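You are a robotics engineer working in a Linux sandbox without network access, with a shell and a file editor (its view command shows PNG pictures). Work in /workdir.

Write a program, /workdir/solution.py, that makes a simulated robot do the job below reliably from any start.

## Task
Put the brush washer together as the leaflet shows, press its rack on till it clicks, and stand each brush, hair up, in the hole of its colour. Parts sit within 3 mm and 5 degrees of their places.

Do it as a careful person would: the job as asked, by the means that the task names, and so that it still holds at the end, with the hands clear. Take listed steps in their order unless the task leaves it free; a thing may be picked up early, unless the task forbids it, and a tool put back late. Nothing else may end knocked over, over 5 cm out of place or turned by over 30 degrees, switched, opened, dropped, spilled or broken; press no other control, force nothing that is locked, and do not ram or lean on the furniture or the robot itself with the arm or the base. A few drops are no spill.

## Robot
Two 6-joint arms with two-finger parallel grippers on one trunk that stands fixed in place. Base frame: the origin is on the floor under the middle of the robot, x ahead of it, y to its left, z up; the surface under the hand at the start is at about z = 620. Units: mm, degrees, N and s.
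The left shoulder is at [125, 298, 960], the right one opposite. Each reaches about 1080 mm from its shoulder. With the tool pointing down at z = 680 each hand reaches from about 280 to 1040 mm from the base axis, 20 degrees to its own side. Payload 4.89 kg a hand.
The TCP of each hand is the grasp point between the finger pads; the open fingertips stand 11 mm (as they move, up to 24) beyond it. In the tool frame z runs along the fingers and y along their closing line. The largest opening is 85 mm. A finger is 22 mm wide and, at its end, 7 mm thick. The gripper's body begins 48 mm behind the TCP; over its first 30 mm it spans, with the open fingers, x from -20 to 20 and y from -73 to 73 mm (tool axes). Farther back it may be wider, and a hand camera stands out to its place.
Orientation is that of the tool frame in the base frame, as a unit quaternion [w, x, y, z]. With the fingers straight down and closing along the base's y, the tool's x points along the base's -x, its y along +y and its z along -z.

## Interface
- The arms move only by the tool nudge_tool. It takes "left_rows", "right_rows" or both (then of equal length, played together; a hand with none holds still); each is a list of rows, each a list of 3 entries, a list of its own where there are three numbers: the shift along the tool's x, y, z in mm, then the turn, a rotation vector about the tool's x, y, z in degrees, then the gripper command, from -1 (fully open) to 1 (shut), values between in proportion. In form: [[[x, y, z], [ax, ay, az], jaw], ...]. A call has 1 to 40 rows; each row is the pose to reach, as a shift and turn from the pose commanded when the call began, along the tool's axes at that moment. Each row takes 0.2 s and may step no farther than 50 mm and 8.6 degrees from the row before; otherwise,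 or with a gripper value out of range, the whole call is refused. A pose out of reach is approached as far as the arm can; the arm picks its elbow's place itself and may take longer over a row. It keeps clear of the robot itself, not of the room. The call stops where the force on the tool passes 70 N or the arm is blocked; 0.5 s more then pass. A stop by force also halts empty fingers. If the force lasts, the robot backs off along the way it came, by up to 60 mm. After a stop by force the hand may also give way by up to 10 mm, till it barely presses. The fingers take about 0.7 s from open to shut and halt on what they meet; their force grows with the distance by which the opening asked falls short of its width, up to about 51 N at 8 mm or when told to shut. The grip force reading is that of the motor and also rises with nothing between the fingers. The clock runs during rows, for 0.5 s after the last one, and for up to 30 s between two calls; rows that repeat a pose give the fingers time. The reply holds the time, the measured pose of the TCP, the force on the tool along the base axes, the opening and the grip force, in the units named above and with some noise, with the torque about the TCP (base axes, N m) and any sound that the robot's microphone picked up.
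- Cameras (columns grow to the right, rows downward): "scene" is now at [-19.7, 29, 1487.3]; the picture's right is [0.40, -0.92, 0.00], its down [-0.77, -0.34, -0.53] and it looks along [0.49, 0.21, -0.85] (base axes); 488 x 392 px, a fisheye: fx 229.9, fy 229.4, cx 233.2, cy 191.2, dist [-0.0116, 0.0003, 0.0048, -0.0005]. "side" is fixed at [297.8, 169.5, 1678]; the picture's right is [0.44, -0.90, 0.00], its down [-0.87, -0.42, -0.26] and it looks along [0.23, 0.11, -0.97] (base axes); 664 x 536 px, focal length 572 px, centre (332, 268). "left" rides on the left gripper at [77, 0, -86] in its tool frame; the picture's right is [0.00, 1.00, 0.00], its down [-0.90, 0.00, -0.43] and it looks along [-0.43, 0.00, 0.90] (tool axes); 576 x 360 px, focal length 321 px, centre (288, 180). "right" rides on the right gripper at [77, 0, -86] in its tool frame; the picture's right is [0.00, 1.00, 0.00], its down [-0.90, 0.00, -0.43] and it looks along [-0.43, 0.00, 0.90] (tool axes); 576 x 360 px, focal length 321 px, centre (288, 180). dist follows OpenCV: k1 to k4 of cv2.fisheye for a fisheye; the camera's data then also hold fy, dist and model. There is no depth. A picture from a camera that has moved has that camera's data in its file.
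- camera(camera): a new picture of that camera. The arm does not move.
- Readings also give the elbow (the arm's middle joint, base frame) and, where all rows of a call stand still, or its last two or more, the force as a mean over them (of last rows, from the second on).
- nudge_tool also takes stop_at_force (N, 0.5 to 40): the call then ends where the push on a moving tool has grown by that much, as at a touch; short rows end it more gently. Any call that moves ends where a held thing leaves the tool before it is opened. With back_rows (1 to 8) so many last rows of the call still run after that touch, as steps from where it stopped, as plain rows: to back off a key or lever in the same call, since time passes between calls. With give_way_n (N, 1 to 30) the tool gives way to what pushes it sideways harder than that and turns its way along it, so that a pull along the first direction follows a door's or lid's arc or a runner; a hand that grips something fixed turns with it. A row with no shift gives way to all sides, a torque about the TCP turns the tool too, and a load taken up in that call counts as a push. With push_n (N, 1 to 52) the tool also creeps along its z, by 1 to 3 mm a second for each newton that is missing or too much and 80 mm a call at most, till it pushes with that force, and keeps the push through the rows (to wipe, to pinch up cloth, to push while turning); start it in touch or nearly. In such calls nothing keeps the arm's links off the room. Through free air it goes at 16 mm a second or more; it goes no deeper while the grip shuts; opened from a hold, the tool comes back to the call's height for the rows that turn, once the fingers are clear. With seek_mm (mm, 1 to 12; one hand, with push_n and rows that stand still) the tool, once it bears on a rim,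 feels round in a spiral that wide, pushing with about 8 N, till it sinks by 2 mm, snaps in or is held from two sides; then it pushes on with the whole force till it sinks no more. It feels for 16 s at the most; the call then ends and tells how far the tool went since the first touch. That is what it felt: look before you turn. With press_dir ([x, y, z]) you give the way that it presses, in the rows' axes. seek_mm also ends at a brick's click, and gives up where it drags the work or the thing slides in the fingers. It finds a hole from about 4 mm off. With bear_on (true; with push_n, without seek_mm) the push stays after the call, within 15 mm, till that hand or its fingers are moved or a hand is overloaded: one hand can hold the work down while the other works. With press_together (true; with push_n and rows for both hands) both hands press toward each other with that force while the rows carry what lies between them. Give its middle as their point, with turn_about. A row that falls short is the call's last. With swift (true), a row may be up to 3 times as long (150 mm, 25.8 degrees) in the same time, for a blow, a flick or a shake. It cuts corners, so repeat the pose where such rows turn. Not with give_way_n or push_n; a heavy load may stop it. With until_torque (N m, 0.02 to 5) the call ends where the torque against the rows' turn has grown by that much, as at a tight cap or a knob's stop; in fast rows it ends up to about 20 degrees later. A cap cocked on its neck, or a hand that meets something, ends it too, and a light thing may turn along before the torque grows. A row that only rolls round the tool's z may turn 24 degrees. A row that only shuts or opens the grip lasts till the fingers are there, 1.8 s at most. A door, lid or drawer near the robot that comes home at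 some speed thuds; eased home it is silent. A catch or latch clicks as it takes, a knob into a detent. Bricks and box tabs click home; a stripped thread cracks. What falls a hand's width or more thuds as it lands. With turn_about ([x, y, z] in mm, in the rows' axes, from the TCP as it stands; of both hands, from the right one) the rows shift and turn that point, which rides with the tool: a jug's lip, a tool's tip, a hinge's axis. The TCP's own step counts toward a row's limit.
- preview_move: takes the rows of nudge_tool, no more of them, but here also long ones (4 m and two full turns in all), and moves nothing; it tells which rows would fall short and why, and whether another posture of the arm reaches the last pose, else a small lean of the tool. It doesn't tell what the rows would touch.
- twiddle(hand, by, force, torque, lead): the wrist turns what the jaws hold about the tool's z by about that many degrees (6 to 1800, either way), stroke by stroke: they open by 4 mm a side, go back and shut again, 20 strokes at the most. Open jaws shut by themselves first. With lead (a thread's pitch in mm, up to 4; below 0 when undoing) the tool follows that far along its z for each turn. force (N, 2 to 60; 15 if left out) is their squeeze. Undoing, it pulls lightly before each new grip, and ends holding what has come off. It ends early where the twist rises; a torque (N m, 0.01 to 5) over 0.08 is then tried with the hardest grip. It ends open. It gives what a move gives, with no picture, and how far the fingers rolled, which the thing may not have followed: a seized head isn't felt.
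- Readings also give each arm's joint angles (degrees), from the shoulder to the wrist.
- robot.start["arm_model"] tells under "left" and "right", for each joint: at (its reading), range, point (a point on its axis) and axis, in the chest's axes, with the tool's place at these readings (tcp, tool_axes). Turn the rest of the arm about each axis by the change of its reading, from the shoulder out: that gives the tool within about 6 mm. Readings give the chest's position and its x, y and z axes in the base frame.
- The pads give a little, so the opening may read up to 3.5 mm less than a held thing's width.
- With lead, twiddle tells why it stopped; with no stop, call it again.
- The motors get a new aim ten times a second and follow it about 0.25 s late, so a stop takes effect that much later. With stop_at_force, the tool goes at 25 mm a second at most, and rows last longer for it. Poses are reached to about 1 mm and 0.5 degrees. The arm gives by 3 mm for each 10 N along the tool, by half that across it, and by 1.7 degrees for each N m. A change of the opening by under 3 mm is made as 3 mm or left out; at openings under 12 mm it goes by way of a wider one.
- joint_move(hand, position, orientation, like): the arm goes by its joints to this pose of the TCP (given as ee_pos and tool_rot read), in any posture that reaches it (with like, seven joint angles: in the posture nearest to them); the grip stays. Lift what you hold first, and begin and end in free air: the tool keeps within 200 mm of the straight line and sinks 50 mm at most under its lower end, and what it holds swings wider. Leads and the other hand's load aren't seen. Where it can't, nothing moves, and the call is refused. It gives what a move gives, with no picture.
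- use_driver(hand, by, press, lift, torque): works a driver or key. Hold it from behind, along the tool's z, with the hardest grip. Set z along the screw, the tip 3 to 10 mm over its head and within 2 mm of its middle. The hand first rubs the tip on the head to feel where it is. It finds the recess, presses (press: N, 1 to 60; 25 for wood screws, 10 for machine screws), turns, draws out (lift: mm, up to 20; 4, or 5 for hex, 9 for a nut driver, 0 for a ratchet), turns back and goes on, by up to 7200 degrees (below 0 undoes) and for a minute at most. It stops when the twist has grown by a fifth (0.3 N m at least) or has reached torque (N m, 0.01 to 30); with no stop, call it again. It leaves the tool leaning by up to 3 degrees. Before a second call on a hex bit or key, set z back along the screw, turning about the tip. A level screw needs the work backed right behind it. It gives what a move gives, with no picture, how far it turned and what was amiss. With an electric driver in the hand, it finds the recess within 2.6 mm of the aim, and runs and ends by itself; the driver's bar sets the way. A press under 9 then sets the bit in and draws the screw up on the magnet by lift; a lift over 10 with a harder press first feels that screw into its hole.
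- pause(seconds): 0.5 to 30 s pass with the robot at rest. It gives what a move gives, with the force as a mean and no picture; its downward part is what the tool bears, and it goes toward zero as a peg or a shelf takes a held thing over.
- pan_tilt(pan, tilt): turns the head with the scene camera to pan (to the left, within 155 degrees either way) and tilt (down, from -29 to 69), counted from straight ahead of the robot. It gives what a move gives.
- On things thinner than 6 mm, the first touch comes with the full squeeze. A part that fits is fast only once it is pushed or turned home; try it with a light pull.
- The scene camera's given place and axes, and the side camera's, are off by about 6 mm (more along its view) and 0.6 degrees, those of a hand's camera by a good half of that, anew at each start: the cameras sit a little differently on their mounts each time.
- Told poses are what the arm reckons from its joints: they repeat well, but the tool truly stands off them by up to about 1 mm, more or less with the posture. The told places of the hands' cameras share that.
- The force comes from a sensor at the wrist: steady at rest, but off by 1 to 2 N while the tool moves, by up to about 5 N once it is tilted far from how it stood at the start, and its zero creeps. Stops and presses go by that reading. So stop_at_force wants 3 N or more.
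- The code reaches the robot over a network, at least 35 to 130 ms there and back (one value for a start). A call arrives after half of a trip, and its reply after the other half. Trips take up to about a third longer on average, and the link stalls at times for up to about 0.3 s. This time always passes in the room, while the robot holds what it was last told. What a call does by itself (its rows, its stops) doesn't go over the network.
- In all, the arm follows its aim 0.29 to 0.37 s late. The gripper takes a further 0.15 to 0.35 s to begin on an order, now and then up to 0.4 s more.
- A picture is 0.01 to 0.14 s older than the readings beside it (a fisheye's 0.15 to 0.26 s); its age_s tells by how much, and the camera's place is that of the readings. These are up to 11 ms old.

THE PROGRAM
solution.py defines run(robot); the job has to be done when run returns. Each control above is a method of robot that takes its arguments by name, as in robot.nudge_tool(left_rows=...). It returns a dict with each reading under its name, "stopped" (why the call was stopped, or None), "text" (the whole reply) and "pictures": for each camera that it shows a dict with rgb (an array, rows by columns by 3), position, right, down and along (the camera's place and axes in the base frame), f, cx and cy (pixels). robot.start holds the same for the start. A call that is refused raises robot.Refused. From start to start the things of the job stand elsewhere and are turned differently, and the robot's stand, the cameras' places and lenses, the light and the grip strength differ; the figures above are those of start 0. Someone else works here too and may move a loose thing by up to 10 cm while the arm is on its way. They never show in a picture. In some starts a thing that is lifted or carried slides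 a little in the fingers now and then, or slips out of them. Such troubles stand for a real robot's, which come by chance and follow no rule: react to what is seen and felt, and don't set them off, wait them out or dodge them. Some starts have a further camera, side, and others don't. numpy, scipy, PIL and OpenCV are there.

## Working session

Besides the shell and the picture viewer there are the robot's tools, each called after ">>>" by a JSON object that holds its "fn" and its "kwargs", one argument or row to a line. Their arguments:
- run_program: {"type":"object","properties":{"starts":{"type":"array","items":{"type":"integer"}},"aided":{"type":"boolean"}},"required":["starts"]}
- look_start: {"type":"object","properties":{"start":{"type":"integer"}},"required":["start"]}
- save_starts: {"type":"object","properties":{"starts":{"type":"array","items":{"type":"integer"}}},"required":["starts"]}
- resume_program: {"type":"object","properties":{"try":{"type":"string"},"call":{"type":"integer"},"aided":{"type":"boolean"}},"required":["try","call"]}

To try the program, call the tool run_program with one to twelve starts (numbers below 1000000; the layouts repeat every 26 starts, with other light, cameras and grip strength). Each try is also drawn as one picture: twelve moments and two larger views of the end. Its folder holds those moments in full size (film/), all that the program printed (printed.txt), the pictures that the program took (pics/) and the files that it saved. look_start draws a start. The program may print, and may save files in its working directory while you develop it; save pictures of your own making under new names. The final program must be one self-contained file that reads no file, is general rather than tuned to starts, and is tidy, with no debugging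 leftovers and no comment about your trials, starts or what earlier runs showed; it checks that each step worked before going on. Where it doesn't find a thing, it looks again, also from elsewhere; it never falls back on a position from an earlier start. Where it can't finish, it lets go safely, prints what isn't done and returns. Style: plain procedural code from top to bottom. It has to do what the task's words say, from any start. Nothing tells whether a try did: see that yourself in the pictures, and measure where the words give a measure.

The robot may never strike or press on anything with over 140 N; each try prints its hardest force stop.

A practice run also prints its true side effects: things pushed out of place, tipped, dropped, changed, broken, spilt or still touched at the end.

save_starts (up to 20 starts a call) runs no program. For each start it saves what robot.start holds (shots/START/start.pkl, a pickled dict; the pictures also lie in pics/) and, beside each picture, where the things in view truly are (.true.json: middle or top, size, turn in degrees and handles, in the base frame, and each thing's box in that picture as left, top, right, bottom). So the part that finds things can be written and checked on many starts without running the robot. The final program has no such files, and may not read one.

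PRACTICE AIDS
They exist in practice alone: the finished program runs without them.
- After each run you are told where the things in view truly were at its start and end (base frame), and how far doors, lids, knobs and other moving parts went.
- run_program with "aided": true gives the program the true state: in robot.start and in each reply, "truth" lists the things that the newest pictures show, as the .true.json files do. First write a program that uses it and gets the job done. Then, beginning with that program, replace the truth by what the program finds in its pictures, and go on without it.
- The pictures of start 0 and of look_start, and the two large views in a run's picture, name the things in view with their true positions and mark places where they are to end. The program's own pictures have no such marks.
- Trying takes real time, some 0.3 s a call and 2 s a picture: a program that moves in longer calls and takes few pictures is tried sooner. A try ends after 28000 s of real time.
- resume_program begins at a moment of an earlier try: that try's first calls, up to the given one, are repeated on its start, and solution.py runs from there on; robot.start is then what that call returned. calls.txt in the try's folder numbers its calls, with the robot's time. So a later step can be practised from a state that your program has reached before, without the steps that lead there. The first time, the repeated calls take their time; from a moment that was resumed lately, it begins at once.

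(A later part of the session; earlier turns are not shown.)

View /tmp/a.png

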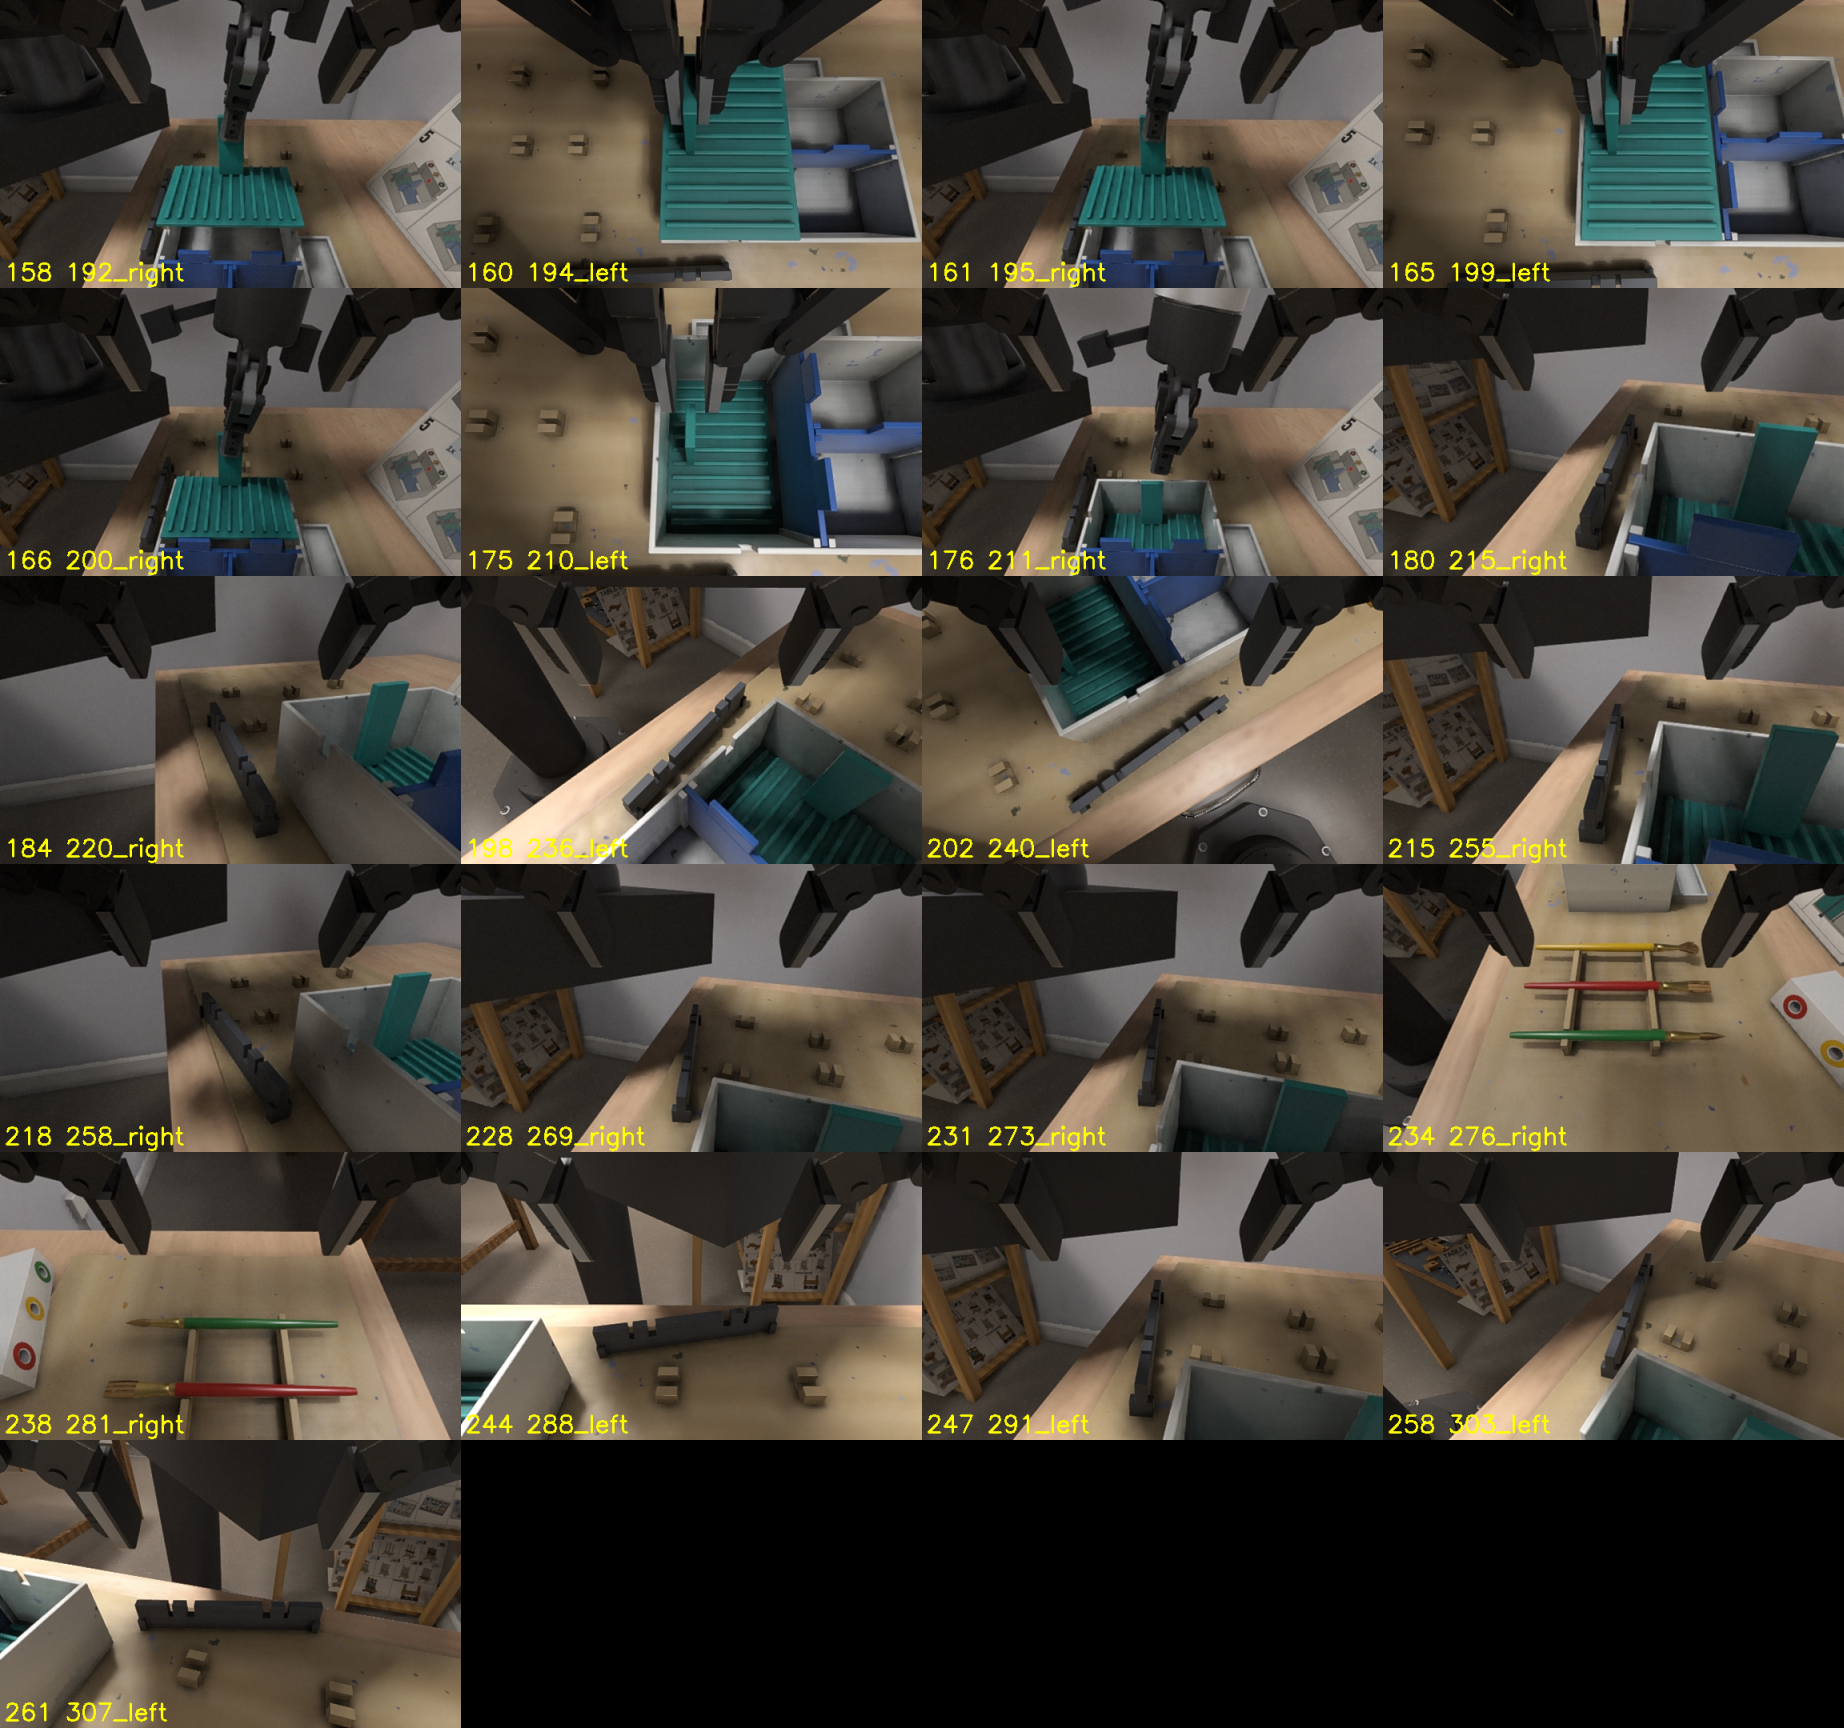

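```bash
cd /workdir && wc -l solution.py dev/p*.py && cmp solution.py old/final_v3.py && echo same
```

```text
  2032 solution.py
    45 dev/p0_dev.py
   232 dev/p1_base.py
   386 dev/p2_arm.py
   421 dev/p3_see.py
   230 dev/p4_look.py
   795 dev/p5_job.py
  4141 total
same
```

```bash
cd /workdir && cat dev/p5_job.py
```

```text
from p4_look import *
# ---------------------------------------------------------------- choosing grips

PINCHES = {   # a point that the fingertips reach past, the axis along which they close, the width there, and a cost
    'long divider': [((x, 0, z), 'y', 4, cost) for x in (-35, 35) for z, cost in ((45, 0), (60, 1))]
                    + [((x, 0, z), 'x', 30, 1) for x in (-35, 35) for z in (71, 75)]
                    + [((0, y, 32.4), 'z', 65, 0) for y in (-2.1, 2.1)],
    'short divider': [((x, 0, z), 'y', 4, cost) for x, z, cost in ((0, 45, 0), (0, 60, 1), (-28, 40, 1), (28, 40, 1))]
                     + [((0, 0, z), 'x', 30, 1) for z in (71, 75)]
                     + [((x, y, 32.4), 'z', 65, 0) for x in (-30, 30) for y in (-2.1, 2.1)],
    'scrub plate': [((0, 26.4, z), axis, span, cost + (z - 45) / 15) for z in (45, 55, 65)
                    for axis, span, cost in (('y', 6, 0), ('x', 28, 0.5))]
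                   + [((x, y, 3), 'z', 6, 2) for x in (-50, 50) for y in (-30, 30)],
    'comb': [((x, 0, 13), 'y', 8, abs(x) / 40) for x in (-55, -35, -18, 0, 18, 35, 55)]
            + [((x, 0, 15), 'z', 30, abs(x) / 100) for x in (-64, -18, 0, 18, 64)],
    'rack': [((x, 0, z), 'y', 34, abs(x) / 30 + (z - 35) / 15) for x in (-45, -25, 0, 25, 45) for z in (35, 48)]
            + [((x, 0, 31), 'z', 62, abs(x) / 50) for x in (-52, -26, 0, 26, 52)],
    **{name: [((0, 0, z), 'y', 10.5, abs(z - 110) / 30) for z in (80, 95, 110, 125)] for name in BRUSHES}}
RAKE = 'green brush'   # its ferrule is round, so it can be held there to push things with its butt
PINCHES[RAKE].append(((0, 0, 152), 'y', 9, 6))
ENTRY = {'long divider': 65, 'short divider': 65, 'scrub plate': 65, 'comb': 11, 'rack': 7,
         **dict.fromkeys(BRUSHES, RACK_TOP - HOLE_FLOOR)}   # how high over its seat a part begins to go in
STANDS = {'long divider': FLAT, 'short divider': FLAT, 'comb': ON_END, 'rack': UPRIGHT + ON_END,
          'scrub plate': UPRIGHT + [turn(x=35)],   # let go on its edge like this, it settles upright
          **dict.fromkeys(BRUSHES, ON_END[:1])}   # how a part is set down for its last grip
LIES = {'scrub plate': RESTS['scrub plate'], 'comb': UPRIGHT + [turn(x=100), turn(x=-100)], 'rack': FLAT}   # and before
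IN_THE_PADS = np.array([1, 0, 1, 0, 1, 0])   # the ways in which a part can slide and turn between the fingers
PADS = np.array([[0, 0, 3, 24]])   # a ball round them
STANDOFF, HOVER = 50, 40
ROOM_TO_LET_GO = 9
WORST = 25   # the highest cost of a move that is still made


def pad_contact(name, G, span):
    """The area in which a pad meets a part, for a tool pose in the part's frame."""
    tip, areas = fingertip(span), []
    x, z = (grid.ravel() for grid in np.meshgrid(np.arange(-10.25, 11, 1.5), np.arange(tip - 0.75, tip - 37, -1.5)))
    for side in (-1, 1):
        points = apply(G, np.c_[x, np.full_like(x, side * (span / 2 - 0.7)), z])[:, None]
        areas.append(((points > SHAPES[name][:, 0]) & (points < SHAPES[name][:, 1])).all(2).any(1).sum() * 1.5 ** 2)
    return min(areas)


@lru_cache(None)
def grips(name):
    """The ways to hold a part: the tool's pose in the part's frame, the width, the opening on approach, a cost."""
    axes, found = {'x': turn(z=90), 'y': np.eye(4), 'z': turn(x=90)}, []
    reaches = [(0, 16), (0, 11), (0, 7), (0, 3.5)] + [(corner, depth) for corner in (-11, 11) for depth in (12, 6, 2)]
    angles = range(0, 360, 9)
    for (point, axis, span, cost), angle, (corner, depth) in itertools.product(PINCHES[name], angles, reaches):
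        G = shift(*point) @ axes[axis] @ DOWN @ turn(y=angle) @ shift(corner, 0, depth - fingertip(span))
        area = pad_contact(name, G, span)
        if area > 6 and (corner == 0 or angle % 90):
            cost += (16 - depth) / 6 + abs(corner) / 7 + max(45 / np.sqrt(area) - 3, 0)
            for flipped, room in itertools.product((G, G @ turn(z=180)), (18, 9)):
                overhang = max(apply(inv(flipped), lattice(SHAPES[name]))[..., 0].max() - 65, 0)
                end_on = max(70 - np.hypot(*apply(flipped, CAMERA[:3])[:2]), 0) * (name in BRUSHES)
                found.append(SimpleNamespace(pose=flipped, width=span, opening=min(span + room, OPEN),
                                             cost=cost + (room < 18) / 2 + overhang / 50 + end_on / 30))
    return found


def slant(T):
    """How far a tool pose is from pointing straight down."""
    return np.degrees(np.arccos(np.clip(-T[2, 2], -1, 1)))


def leaning(T):
    """A cost for a tool pose that does not point straight down."""
    return (slant(T) / 35) ** 2 if slant(T) < 62 and abs(T[2, 1]) < 0.7 else np.inf


def tightness(hand, checks):
    """A cost for little room around the arm. Each check is a tool pose, an opening, a load and the surroundings."""
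    cost = 0
    for T, opening, load, world in checks:
        q = solve(hand, T)
        gap = clearance(hand, q, opening, load, world, state.parked[other(hand)])
        if gap < 0.3:
            return np.inf
        cost = max(cost, 3 / gap + strain(hand, q))
    return cost


def placing_cost(hand, name, grip, T, rise, full, bare):
    """The cost of lowering a part to a pose and letting go. The surroundings are given with and without it there."""
    P, opening = T @ grip.pose, min(grip.width + ROOM_TO_LET_GO, OPEN)
    checks = [(P @ shift(z=-back), opening, None, full if back else bare) for back in (0, STANDOFF / 2, STANDOFF)]
    return tightness(hand, checks + [(shift(z=rise) @ P, grip.width, (name, inv(grip.pose)), bare)])


def seats(name):
    """The poses in which a part may end, each with a cost."""
    if name in BRUSHES:
        hole = state.places['rack'] @ shift(BRUSHES[name], 0, HOLE_FLOOR)
        return [(hole @ turn(z=90 + roll), 0 if roll % 180 == 0 else 4) for roll in range(0, 360, 30)]
    return [(state.places['basin'] @ SEATS[name] @ turn(z=roll), 0) for roll in (0, 180)[:1 + (name in REVERSIBLE)]]


def seat_planner(name):
    """Gives a function that tells, for a hand and a grip, the cost of its best seat and that seat's number."""
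    options, bare, known = seats(name), surroundings(without=[name]), {}
    worlds = [surroundings(more={name: seat}) for seat, _ in options]

    def best_seat(hand, grip):
        key = hand, grip.pose.tobytes()
        if key not in known:
            costs = [(cost, n) for n, (seat, cost) in enumerate(options) if slant(seat @ grip.pose) < 75]
            known[key] = next(cheapest(costs, lambda n: placing_cost(
                hand, name, grip, options[n][0], ENTRY[name] + HOVER, worlds[n], bare)), (np.inf, None))
        return known[key]

    return best_seat


def suitable_grips(name, T, attitudes):
    """The grips that suit a part both at a pose and in one of the attitudes, with their costs, the cheapest first."""
    costs = [(grip.cost + leaning(T @ grip.pose) + min(leaning(A @ grip.pose) for A in attitudes), grip)
             for grip in grips(name) if T[2, :3] @ grip.pose[:3, 2] < 0]
    return sorted((entry for entry in costs if entry[0] < WORST), key=lambda entry: entry[0])


def mistrust(name, grip):
    """A cost for a grip that is like those that have failed."""
    return sum(4 for part, G in state.misses if part == name and np.abs(G - grip.pose).max(0) @ [1, 1, 1, 0.05] < 1.5)


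def pick_options(name, T, attitudes, onward, patience):
    """Yields the cost, the hand and the grip of the ways to pick up a part at a pose.

    It is to be set down in one of the attitudes, at a cost that the onward function tells.
    """
    full, bare = surroundings(more={name: T}), surroundings(without=[name])
    waiting = {hand: 0 if is_home(other(hand)) else 0.3 for hand in HANDS}
    options = [(cost + mistrust(name, grip) + waiting[hand] + state.random.uniform(0, 2 * state.troubles), (hand, grip))
               for cost, grip in suitable_grips(name, T, attitudes) for hand in HANDS]

    def extra(option):
        hand, grip = option
        P = T @ grip.pose
        checks = [(P @ shift(z=-back), grip.opening, None, full) for back in (0, STANDOFF / 2, STANDOFF)]
        checks += [(shift(z=rise) @ P, grip.width, None, bare) for rise in (0, STANDOFF)]
        cost = tightness(hand, checks)
        return cost if cost == np.inf else cost + onward(hand, grip)[0]

    return cheapest(options, extra, patience)


def free_places(name, attitudes):
    """Poses in which a part can rest on the board or the table, near where it is and near the basin, with costs."""
    def poses_at(cost, top, F):
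        poses = [F @ turn(z=yaw) @ resting(name, attitude) for attitude in attitudes for yaw in range(0, 360, 30)]
        return [(cost, T) for T in poses if inset(apply(T, lattice(SHAPES[name])), top) > 6
                and gap_to_things(carry(shift(z=12) @ T, part_balls(name)), bare) > 9]

    here, bare, spots = centre(name, things(None)[name]), surroundings(without=[name]), []
    for x, y in itertools.product(range(-125, 451, 25), range(-450, 451, 25)):
        on_board = inset(apply(state.board, [x, y, 0]), BOARD[0]) > 0
        F = state.board @ shift(x, y, 0 if on_board else -BOARD_THICKNESS)
        low, high = (gap_to_things(carry(F, np.array([[0, 0, z, 0]])), bare) for z in (25, 90))
        if low > 24:
            detour = np.linalg.norm(F[:2, 3] - here[:2]) / 200 + max(200 - inset(F[:3, 3], TABLE), 0) / 80
            spots.append((detour + (90 - high) / 20 + (not on_board), BOARD[0] if on_board else TABLE, F))
    spots.sort(key=lambda entry: entry[0])
    return sum(itertools.islice(filter(None, itertools.starmap(poses_at, spots[::3])), 30), [])


def stand_planner(name, attitudes, onward, drop=0):
    """Gives a function that tells, for a hand and a grip, the cost and the pose of a good place to set a part down."""
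    places = [(cost, shift(z=drop) @ T) for cost, T in free_places(name, attitudes)]
    bare, known = surroundings(without=[name]), {}

    def best_stand(hand, grip):
        def extra(n):
            T = places[n][1]
            if solve(hand, T @ grip.pose) is None:
                return np.inf
            cost = placing_cost(hand, name, grip, T, HOVER, surroundings(more={name: T}), bare)
            if cost < np.inf and n not in known:
                known[n] = onward(T)
            return cost + known.get(n, 0)

        options = sorted((cost, n) for n, (cost, T) in enumerate(places) if slant(T @ grip.pose) < 70)
        cost, n = next(cheapest(options[:150], extra, 6), (np.inf, None))
        return cost, None if n is None else places[n][1]

    return best_stand


def planners(name):
    """Yields the attitudes in which a part is set down next, with their planner: for no new grip, for one, for two."""
    def leads_on(attitude, later, onward):
        return any(onward(hand, grip)[0] < np.inf
                   for _, grip in suitable_grips(name, attitude, later) for hand in HANDS)

    stage = UPRIGHT, seat_planner(name)
    for table in (STANDS, LIES):
        yield stage
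        attitudes = [attitude for attitude in table.get(name, []) if leads_on(attitude, *stage)]
        if not attitudes:
            return
        stage = attitudes, stand_planner(name, attitudes, lambda T, then=stage: next(
            pick_options(name, T, *then, 3), [np.inf])[0])
    yield stage


def ways_to_pick(name):
    """Yields a few ways to pick up a part: first those that take it straight to its place."""
    for stage, patience in zip(planners(name), (40, 8, 2)):
        yield from itertools.islice(pick_options(name, state.places[name], *stage, patience), 4)


# ---------------------------------------------------------------- taking and letting go

def holder_of(name):
    return next((hand for hand, load in state.held.items() if load and load[0] == name), None)


def grip_of(hand):
    """The grip on a held part: the one that was taken, with what the part has since slid and turned in the pads."""
    slide = twist(inv(state.held[hand][1] @ state.taken[hand])) * IN_THE_PADS
    return SimpleNamespace(pose=state.taken[hand] @ pose(slide), width=state.spans[hand])


def come_up(hand, name, grip):
    """Brings the open fingers to rest at the standoff before a part. False if they cannot get there."""
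    go_home(other(hand))
    set_fingers(hand, grip.opening)
    if not travel(hand, state.places[name] @ grip.pose @ shift(z=-STANDOFF)):
        return False
    rest()
    return True


def pinch(hand, name, grip, T):
    """Takes the fingers from the standoff round a part at a pose, and shuts them."""
    goal, stroke = T @ grip.pose, fingertip(grip.width) - fingertip(grip.opening)
    on_floor = gap_to_things(carry(goal, hand_balls(round(grip.width))), surroundings(without=[name])) < 1.8
    if not move(hand, goal @ shift(z=-STANDOFF)) and not move(hand, goal @ shift(z=-4), 5, stop_at_force=6):
        if move(hand, goal @ shift(z=on_floor * (stroke + 3)), 0.7, stop_at_force=4):
            move(hand, tool(hand) @ shift(z=-stroke - 0.5))
        log('arrived', twist(inv(goal) @ tool(hand))) #DEV
        if apart(tool(hand), goal)[0] < stroke + 4:
            set_fingers(hand, 0)
    if abs(width(hand) - grip.width + 0.5) > 2.5 or state.opening[hand]:
        set_fingers(hand, grip.opening)
        move(hand, goal @ shift(z=-STANDOFF))
        state.misses.append((name, grip.pose))
        raise Trouble(f'the {name} was not gripped')
    state.taken[hand] = grip.pose @ pose(twist(inv(goal) @ tool(hand)) * IN_THE_PADS)
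    state.held[hand], state.spans[hand] = (name, inv(state.taken[hand])), width(hand)
    state.down_when_taken[hand] = -tool(hand)[2, :3]
    del state.places[name]


def take(hand, name, grip):
    """Comes up to a part, looks once more, grips it and lifts it. False if the hand cannot get there."""
    if not come_up(hand, name, grip):
        return False
    result = fit(name, state.places[name], [snap(hand)], (1.5, 1.5, 1, 0.5, 0.5, 0.7))
    if result.share < 0.55 and result.weight > 4:
        raise Trouble(f'the {name} was no longer where it had been')
    pinch(hand, name, grip, result.pose)
    stopped = move(hand, shift(z=STANDOFF) @ state.aim[hand], 5, stop_at_force=30)
    if stopped:
        raise Trouble(f'the {name} could not be lifted: {stopped}')
    return True


def let_go(hand):
    """Takes the push off, opens the fingers a little and draws them back.

    An upright brush topples against its hole at the least flick. It is first eased off its butt, and the fingers
    part by just a gap, which keeps it upright until it stands still.
    """
    name, H = state.held[hand]
    upright = name in BRUSHES and (tool(hand) @ H)[2, 2] > 0.9
    move(hand, shift(z=0.8 * upright) @ tool(hand) @ shift(z=-0.8 * upright))
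    state.places[name], state.held[hand] = tool(hand) @ H, None
    for room in (1.5, ROOM_TO_LET_GO) if upright else [ROOM_TO_LET_GO]:
        set_fingers(hand, min(state.spans[hand] + room, OPEN))
    move(hand, state.aim[hand] @ shift(z=-STANDOFF), 8)


def fetch(name, options):
    """Picks a part up in the first of these ways that the hand can get to. Gives that hand, or None."""
< truncated lines 287-463 >
...ose[2, 3] > HANDLE[-1, 0] else [np.inf]

    inspect(RAKE)
    if name not in state.places:
        raise Trouble(f'the {name} was no longer where it had been')
    T = state.places[RAKE]
    hand = fetch(RAKE, itertools.islice(pick_options(RAKE, T, ON_END[:1], onward, 6), 4))
    if not hand:
        return False
    for _ in range(5):
        _, *plan = best_push(hand, grip_of(hand), RAKE)
        if not plan:
            break
        before = centre(name, state.places[name])
        push(hand, name, *plan)
        inspect(name)
        missed = np.linalg.norm(centre(name, state.places[name]) - before) < np.linalg.norm(plan[1]) / 5
        if missed or pick_cost(name, state.places[name], list(planners(name))[:2]) < np.inf:
            break
        best_push = push_planner(name, better_places(name))
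    set_down(hand, T)
    return True


def bring_within_reach(name):
    """Pushes a part that cannot be gripped where it is: with the shut fingers, or, if they do badly, with a brush."""
    goals = better_places(name)
    best_push = push_planner(name, goals)
    cost, *plan, hand = min(([*best_push(hand, SHUT_FINGERS), hand] for hand in HANDS), key=lambda entry: entry[0])
    log('bare push', hand, float(cost), [round(float(goal[0]), 1) for goal in goals[:12]]) #DEV
    if goals and name != RAKE and cost > max(goals[0][0] + 8, WORST) and rake_in(name, best_push):
        return
    if not plan:
        raise Trouble(f'there was no way to pick up the {name}')
    push(hand, name, *plan)


# ---------------------------------------------------------------- putting parts in

def is_seated(name):
    """Whether a part was last seen in its place. A brush may lean in its hole, and the rack may still need pressing."""
    if name not in state.places:
        return False
    errors = [twist(inv(seat) @ state.places[name]) for seat, _ in seats(name)]
    log('seated?', name, min(errors, key=np.linalg.norm)) #DEV
    if name in BRUSHES:
        butt, mouth = apply(inv(seats(name)[0][0]) @ state.places[name], [[0, 0, 0], [0, 0, ENTRY[name]]])
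        return np.hypot(*mouth[:2]) < 5 and abs(butt[2]) < 15 and slant(state.places[name] @ DOWN) < 8
    return any((np.abs(error) < (2.7, 2.7, 4.5 if name == 'rack' else 2.7, 4, 4, 4)).all() for error in errors)


def pecks(name):
    """Where a part feels for its way in: at its place, then along a spiral round it, turned a little to and fro."""
    x, y = (1.2, 1.2) if name in BRUSHES else (0.75, 0.45)
    return [shift(x * k ** 0.5 * np.cos(2.4 * k), y * k ** 0.5 * np.sin(2.4 * k)) @ turn(z=(0, 0.5, -0.5)[k % 3])
            for k in range(12)]


def put_in(hand, name, number):
    base, entry = 'rack' if name in BRUSHES else 'basin', ENTRY[name]
    inside = entry - min(entry / 4.5, 5)
    doubt = min(inside, 12)   # a part that seems to stop within this of its seat is let go and then looked at

    def seat():
        return seats(name)[number][0]

    def over(height, aside=np.eye(4)):
        return seat() @ shift(z=height) @ aside @ inv(state.held[hand][1])

    def offset():
        return twist(inv(seat()) @ tool(hand) @ state.held[hand][1])

    def lower(height, step, limit):
        return move(hand, shift(z=height - offset()[2]) @ state.aim[hand], step, stop_at_force=limit)

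    def watch():
        rest()
        if not check_hold(hand, refit_washer(base, [snap(camera) for camera in cameras])):
            raise Trouble(f'the {name} could not be made out in the hand')
        log('offset', offset()) #DEV
        if np.linalg.norm(offset()[3:]) > 45:
            raise Trouble(f'the {name} lay another way round in the hand')

    go_home(other(hand))
    if not travel(hand, over(entry + HOVER)):
        raise Trouble(f'the {name} could not be brought over its place')
    cameras = post_watcher(hand, [over(entry), over(0), over(0) @ shift(z=-STANDOFF)])
    watch()
    for _ in range(4):
        if move(hand, over(max(entry + 6, offset()[2]))) or move(hand, over(entry + 6), 5, stop_at_force=6):
            raise Trouble(f'the {name} touched something over its place')
        watch()
        if np.abs(offset() - [0, 0, entry + 6, 0, 0, 0]).max() < 2.5:
            break
    for aside in pecks(name):
        move(hand, over(entry + 3, aside), 1, stop_at_force=4)
        log('offset', offset()) #DEV
        if not move(hand, over(entry - 8, aside), 0.7, stop_at_force=4) or offset()[2] < inside:
            break
        log('peck', offset()) #DEV
        move(hand, over(entry + 3, aside), 2)
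    else:
        raise Trouble(f'the {name} found no way in')
    if offset()[2] > doubt:
        lower(doubt - 1, 4, 10)
    log('down', offset()) #DEV
    lower(-doubt, 0.7, 6)
    log('seated', offset()) #DEV
    if offset()[2] > doubt - 1:
        watch()
    if offset()[2] > doubt:
        raise Trouble(f'the {name} did not go in')
    let_go(hand)
    rest()
    result = fit(name, seat(), refit_washer(base, [snap(camera) for camera in cameras]), (2, 2, 4, 2, 2, 2))
    log('left', name, float(result.share), float(result.weight)) #DEV
    if result.share > 0.6:
        state.places[name] = right_way_round(name, result.pose, result.views)
    else:
        inspect(name)


def press_rack():
    """Presses on the middle of the rack with shut fingers until it clicks."""
    def room_for(option):
        return tightness(option[0], [(shift(z=up) @ option[1], 0, None, world) for up in (10, 40)])

    top, world = state.places['rack'] @ shift(z=RACK_TOP), surroundings()
    options = [(lean / 10 + (not is_home(other(hand))) + abs(yaw % 180 - 90) / 90,
                (hand, top @ turn(z=yaw) @ DOWN @ turn(y=lean * side) @ shift(z=-fingertip(0))))
               for hand in HANDS for yaw in range(0, 360, 90) for lean in (0, 8, 16) for side in (-1, 1)]
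    for _, (hand, T) in itertools.islice(cheapest(options, room_for), 4):
        go_home(other(hand))
        set_fingers(hand, 0)
        if travel(hand, shift(z=30) @ T):
            move(hand, shift(z=-5) @ T, 2, stop_at_force=5)
            log('touch', twist(inv(T) @ tool(hand))) #DEV
            for push in (15, 30, 42, 52):
                if not state.clicked:
                    nudge(hand, [state.aim[hand]] * 10, push_n=push, press_dir=(-tool(hand)[2, :3]).tolist())
                    log('pressed', twist(inv(T) @ tool(hand))) #DEV
            move(hand, shift(z=30) @ T, 5)
            break
    if not state.clicked:
        raise Trouble('the rack did not click')
    state.places['rack'] = seats('rack')[0][0]


def advance(name):
    """Takes a part one stage on: into the hand, to a place for a new grip, or into its seat."""
    for hand, load in state.held.items():
        if load and load[0] != name:
            put_aside(hand)
    hand = holder_of(name)
    if not hand:
        inspect(name)
        if not is_seated(name):
            survey([loose for loose in STEPS if loose in state.last_seen])
            if not fetch(name, ways_to_pick(name)):
                bring_within_reach(name)
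        return
    if name == 'rack' or state.troubles and name not in BRUSHES:
        check_hold(hand, [snap(hand)])
    for regrips, (_, planner) in enumerate(planners(name)):
        for slack in (0, 5):   # a finger may touch down this much before the part, which then drops the rest
            grip = grip_of(hand)
            grip.pose = grip.pose @ shift(z=-slack)
            cost, goal = planner(hand, grip)
            if cost < WORST * (1 + regrips):
                log('goal', name, regrips, slack, float(cost), twist(inv(state.board) @ goal) if regrips else goal) #DEV
                return set_down(hand, goal) if regrips else put_in(hand, name, goal)
    state.misses.append((name, state.taken[hand]))
    put_aside(hand)


def recover(name):
    """Gets the hands clear after a trouble. A part that keeps giving trouble is set down to be gripped anew."""
    for hand in HANDS:
        state.aim[hand] = tool(hand)
        rise(hand)
    if state.washer_lost:
        find_basin(HANDS)
    if holder_of(name) and state.troubles % 3 == 0:
        put_aside(holder_of(name))


def fit_part(name):
    """Works on a part until it has been seen in its place, starting over from where things are after a trouble."""
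    state.troubles, state.clicked, upset = 0, False, False
    for _ in range(30):
        try:
            if upset:
                recover(name)
            upset = False
            if not is_seated(name):
                advance(name)
            elif name == 'rack' and not state.clicked:
                press_rack()
            else:
                return state.done.append(name)
        except (Trouble, state.robot.Refused) as trouble:
            print(f'Trying again, since {trouble}.')
            log('TROUBLE', trouble) #DEV
            state.troubles, upset = state.troubles + 1, True
            if state.troubles == 10:
                break
    raise Trouble(f'the {name} could not be put in its place')


# ---------------------------------------------------------------- setting the brushes upright

OFF_AXIS = 2.2   # how far the middle of a brush may be from the axis of its hole


def off_axis(name):
    return np.hypot(*centre(name, inv(seats(name)[0][0]) @ state.places[name])[:2])


def leaning_brushes():
    """Looks at the brushes from two sides, or from more if one shows badly. Gives those that lean too far."""
    rings = np.concatenate([circle([0, 0, z], 10, 6)[:, 0] for z in (60, 100)])
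    points, views = np.concatenate([apply(state.places[name], rings) for name in BRUSHES]), []
    for _ in range(4):
        shun = [side * heading for heading in headings(views, points.mean(0)) for side in (-1, 1)]
        views.append(look(HANDS, points, 250, 38, shun))
        if views[-1] is None:
            raise Trouble('there was no place from which to see the brushes')
        if views[1:]:
            agreed = refit_washer('rack', views)
            fits = {name: fit(name, seats(name)[0][0], agreed, (2, 2, 4, 2, 2, 2)) for name in BRUSHES}
            if all(result.share > 0.88 for result in fits.values()):
                break
    seen = {name: result.pose for name, result in fits.items() if result.share > 0.6}
    state.places.update(seen)
    for name in BRUSHES: log('STANCE', name, 0, float(fits[name].share), centre(name, inv(seats(name)[0][0]) @ state.places[name])[:2], float(off_axis(name)), 'abs', round(fits[name].weight), 'ang', len(views)) #DEV
    return [name for name in seen if off_axis(name) > OFF_AXIS]


def recentre(name):
    """Grips a brush in its hole, from whichever side can be reached, and sets it upright in the middle."""
    for _ in range(6):
        options = pick_options(name, state.places[name], ON_END, lambda hand, grip: [0], 10)
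        for _, (hand, grip) in itertools.islice(options, 2):
            log('pick', name, hand, float(_), twist(grip.pose), grip.opening) #DEV
            if come_up(hand, name, grip):
                refit_washer('rack', [snap(hand)])
                T, seat = state.places[name], seats(name)[0][0]
                pinch(hand, name, grip, T)
                move(hand, shift(*(seat - T)[:2, 3]) @ level(T) @ state.taken[hand], 1, stop_at_force=4)
                return let_go(hand)
        state.places[name] = state.places[name] @ turn(z=30)
    raise Trouble(f'the {name} could not be reached in its hole')


def straighten_brushes():
    """The brushes have play in their holes. Sets them upright until none is seen to lean too far."""
    state.troubles = 0
    for _ in range(10):
        try:
            names = leaning_brushes()
            if not names:
                return
            for name in state.random.permutation(names).tolist():
                recentre(name)
        except (Trouble, state.robot.Refused) as trouble:
            print(f'Trying again, since {trouble}.')
            log('TROUBLE', trouble) #DEV
            state.troubles += 1
            for name in BRUSHES:
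                state.places.setdefault(name, seats(name)[0][0])
            recover(None)
    print('A brush may still lean in its hole.')


# ---------------------------------------------------------------- the job

def begin(robot):
    start = robot.start
    state.robot, state.reading, state.random = robot, start, np.random.default_rng(0)
    state.chest = shift(*start['chest position'])
    state.shoulders = {hand: state.chest @ shift(*start['arm_model'][hand]['point'][0]) for hand in HANDS}
    state.ranges = {hand: JOINT_RANGE.copy() for hand in HANDS}
    state.homes = {hand: joints(hand) for hand in HANDS}
    state.parked = {hand: np.concatenate(arm_balls(hand, joints(hand), OPEN)) for hand in HANDS}
    state.backward = {hand: reaches_backward(joints(hand)) for hand in HANDS}
    state.mounts = {hand: inv(tool(hand)) @ told_eye(start['pictures'][hand]) for hand in HANDS}
    state.aim = {hand: tool(hand) for hand in HANDS}
    state.opening, state.held, state.taken, state.spans = dict.fromkeys(HANDS, OPEN), dict.fromkeys(HANDS), {}, {}
    state.places, state.last_seen, state.done, state.hue_counts, state.leaflet = {}, {}, [], {}, None
    state.misses, state.down_when_taken = [], {}
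    state.searching, state.washer_lost, state.clicked, state.troubles = True, False, False, 0


def look_over():
    """Looks at the finished washer from several sides. Gives the parts that none of the looks shows in their places."""
    unseen, views = list(STEPS), []
    while unseen and len(views) < 4:
        views.append(look_at(HANDS, 'basin', views, distance=380, elevation=58))
        view = refit_washer('basin', views[-1:])
        fits = {name: fit(name, state.places[name], view, (1.5,) * 6) for name in unseen}
        log('over', [(name[:3], round(float(r.share), 2), round(r.weight)) for name, r in fits.items()]) #DEV
        unseen = [name for name in unseen if fits[name].share < 0.6 or fits[name].weight < 4]
    return unseen


def clear_hands():
    """Sets down what is still held and takes both hands away from the work."""
    for hand in sorted(HANDS, key=lambda hand: bool(state.held[hand])) * 2:
        try:
            state.aim[hand] = tool(hand)
            rise(hand)
            if state.held[hand]:
                put_aside(hand)
            go_home(hand)
        except (Trouble, state.robot.Refused) as trouble:
            print(f'While clearing the hands, {trouble}.')


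def run(robot):
    robot = counted(robot) #DEV
    begin(robot)
    try:
        get_bearings()
        for name in STEPS:
            log('=====', name) #DEV
            fit_part(name)
        straighten_brushes()
        left = look_over()
    except (Trouble, robot.Refused) as trouble:
        print(f'Stopping, since {trouble}.')
        left = [name for name in STEPS if name not in state.done]
    clear_hands()
    print('Not in place: ' + ', '.join(left) + '.' if left else 'The washer is assembled and the brushes stand in it.')
```

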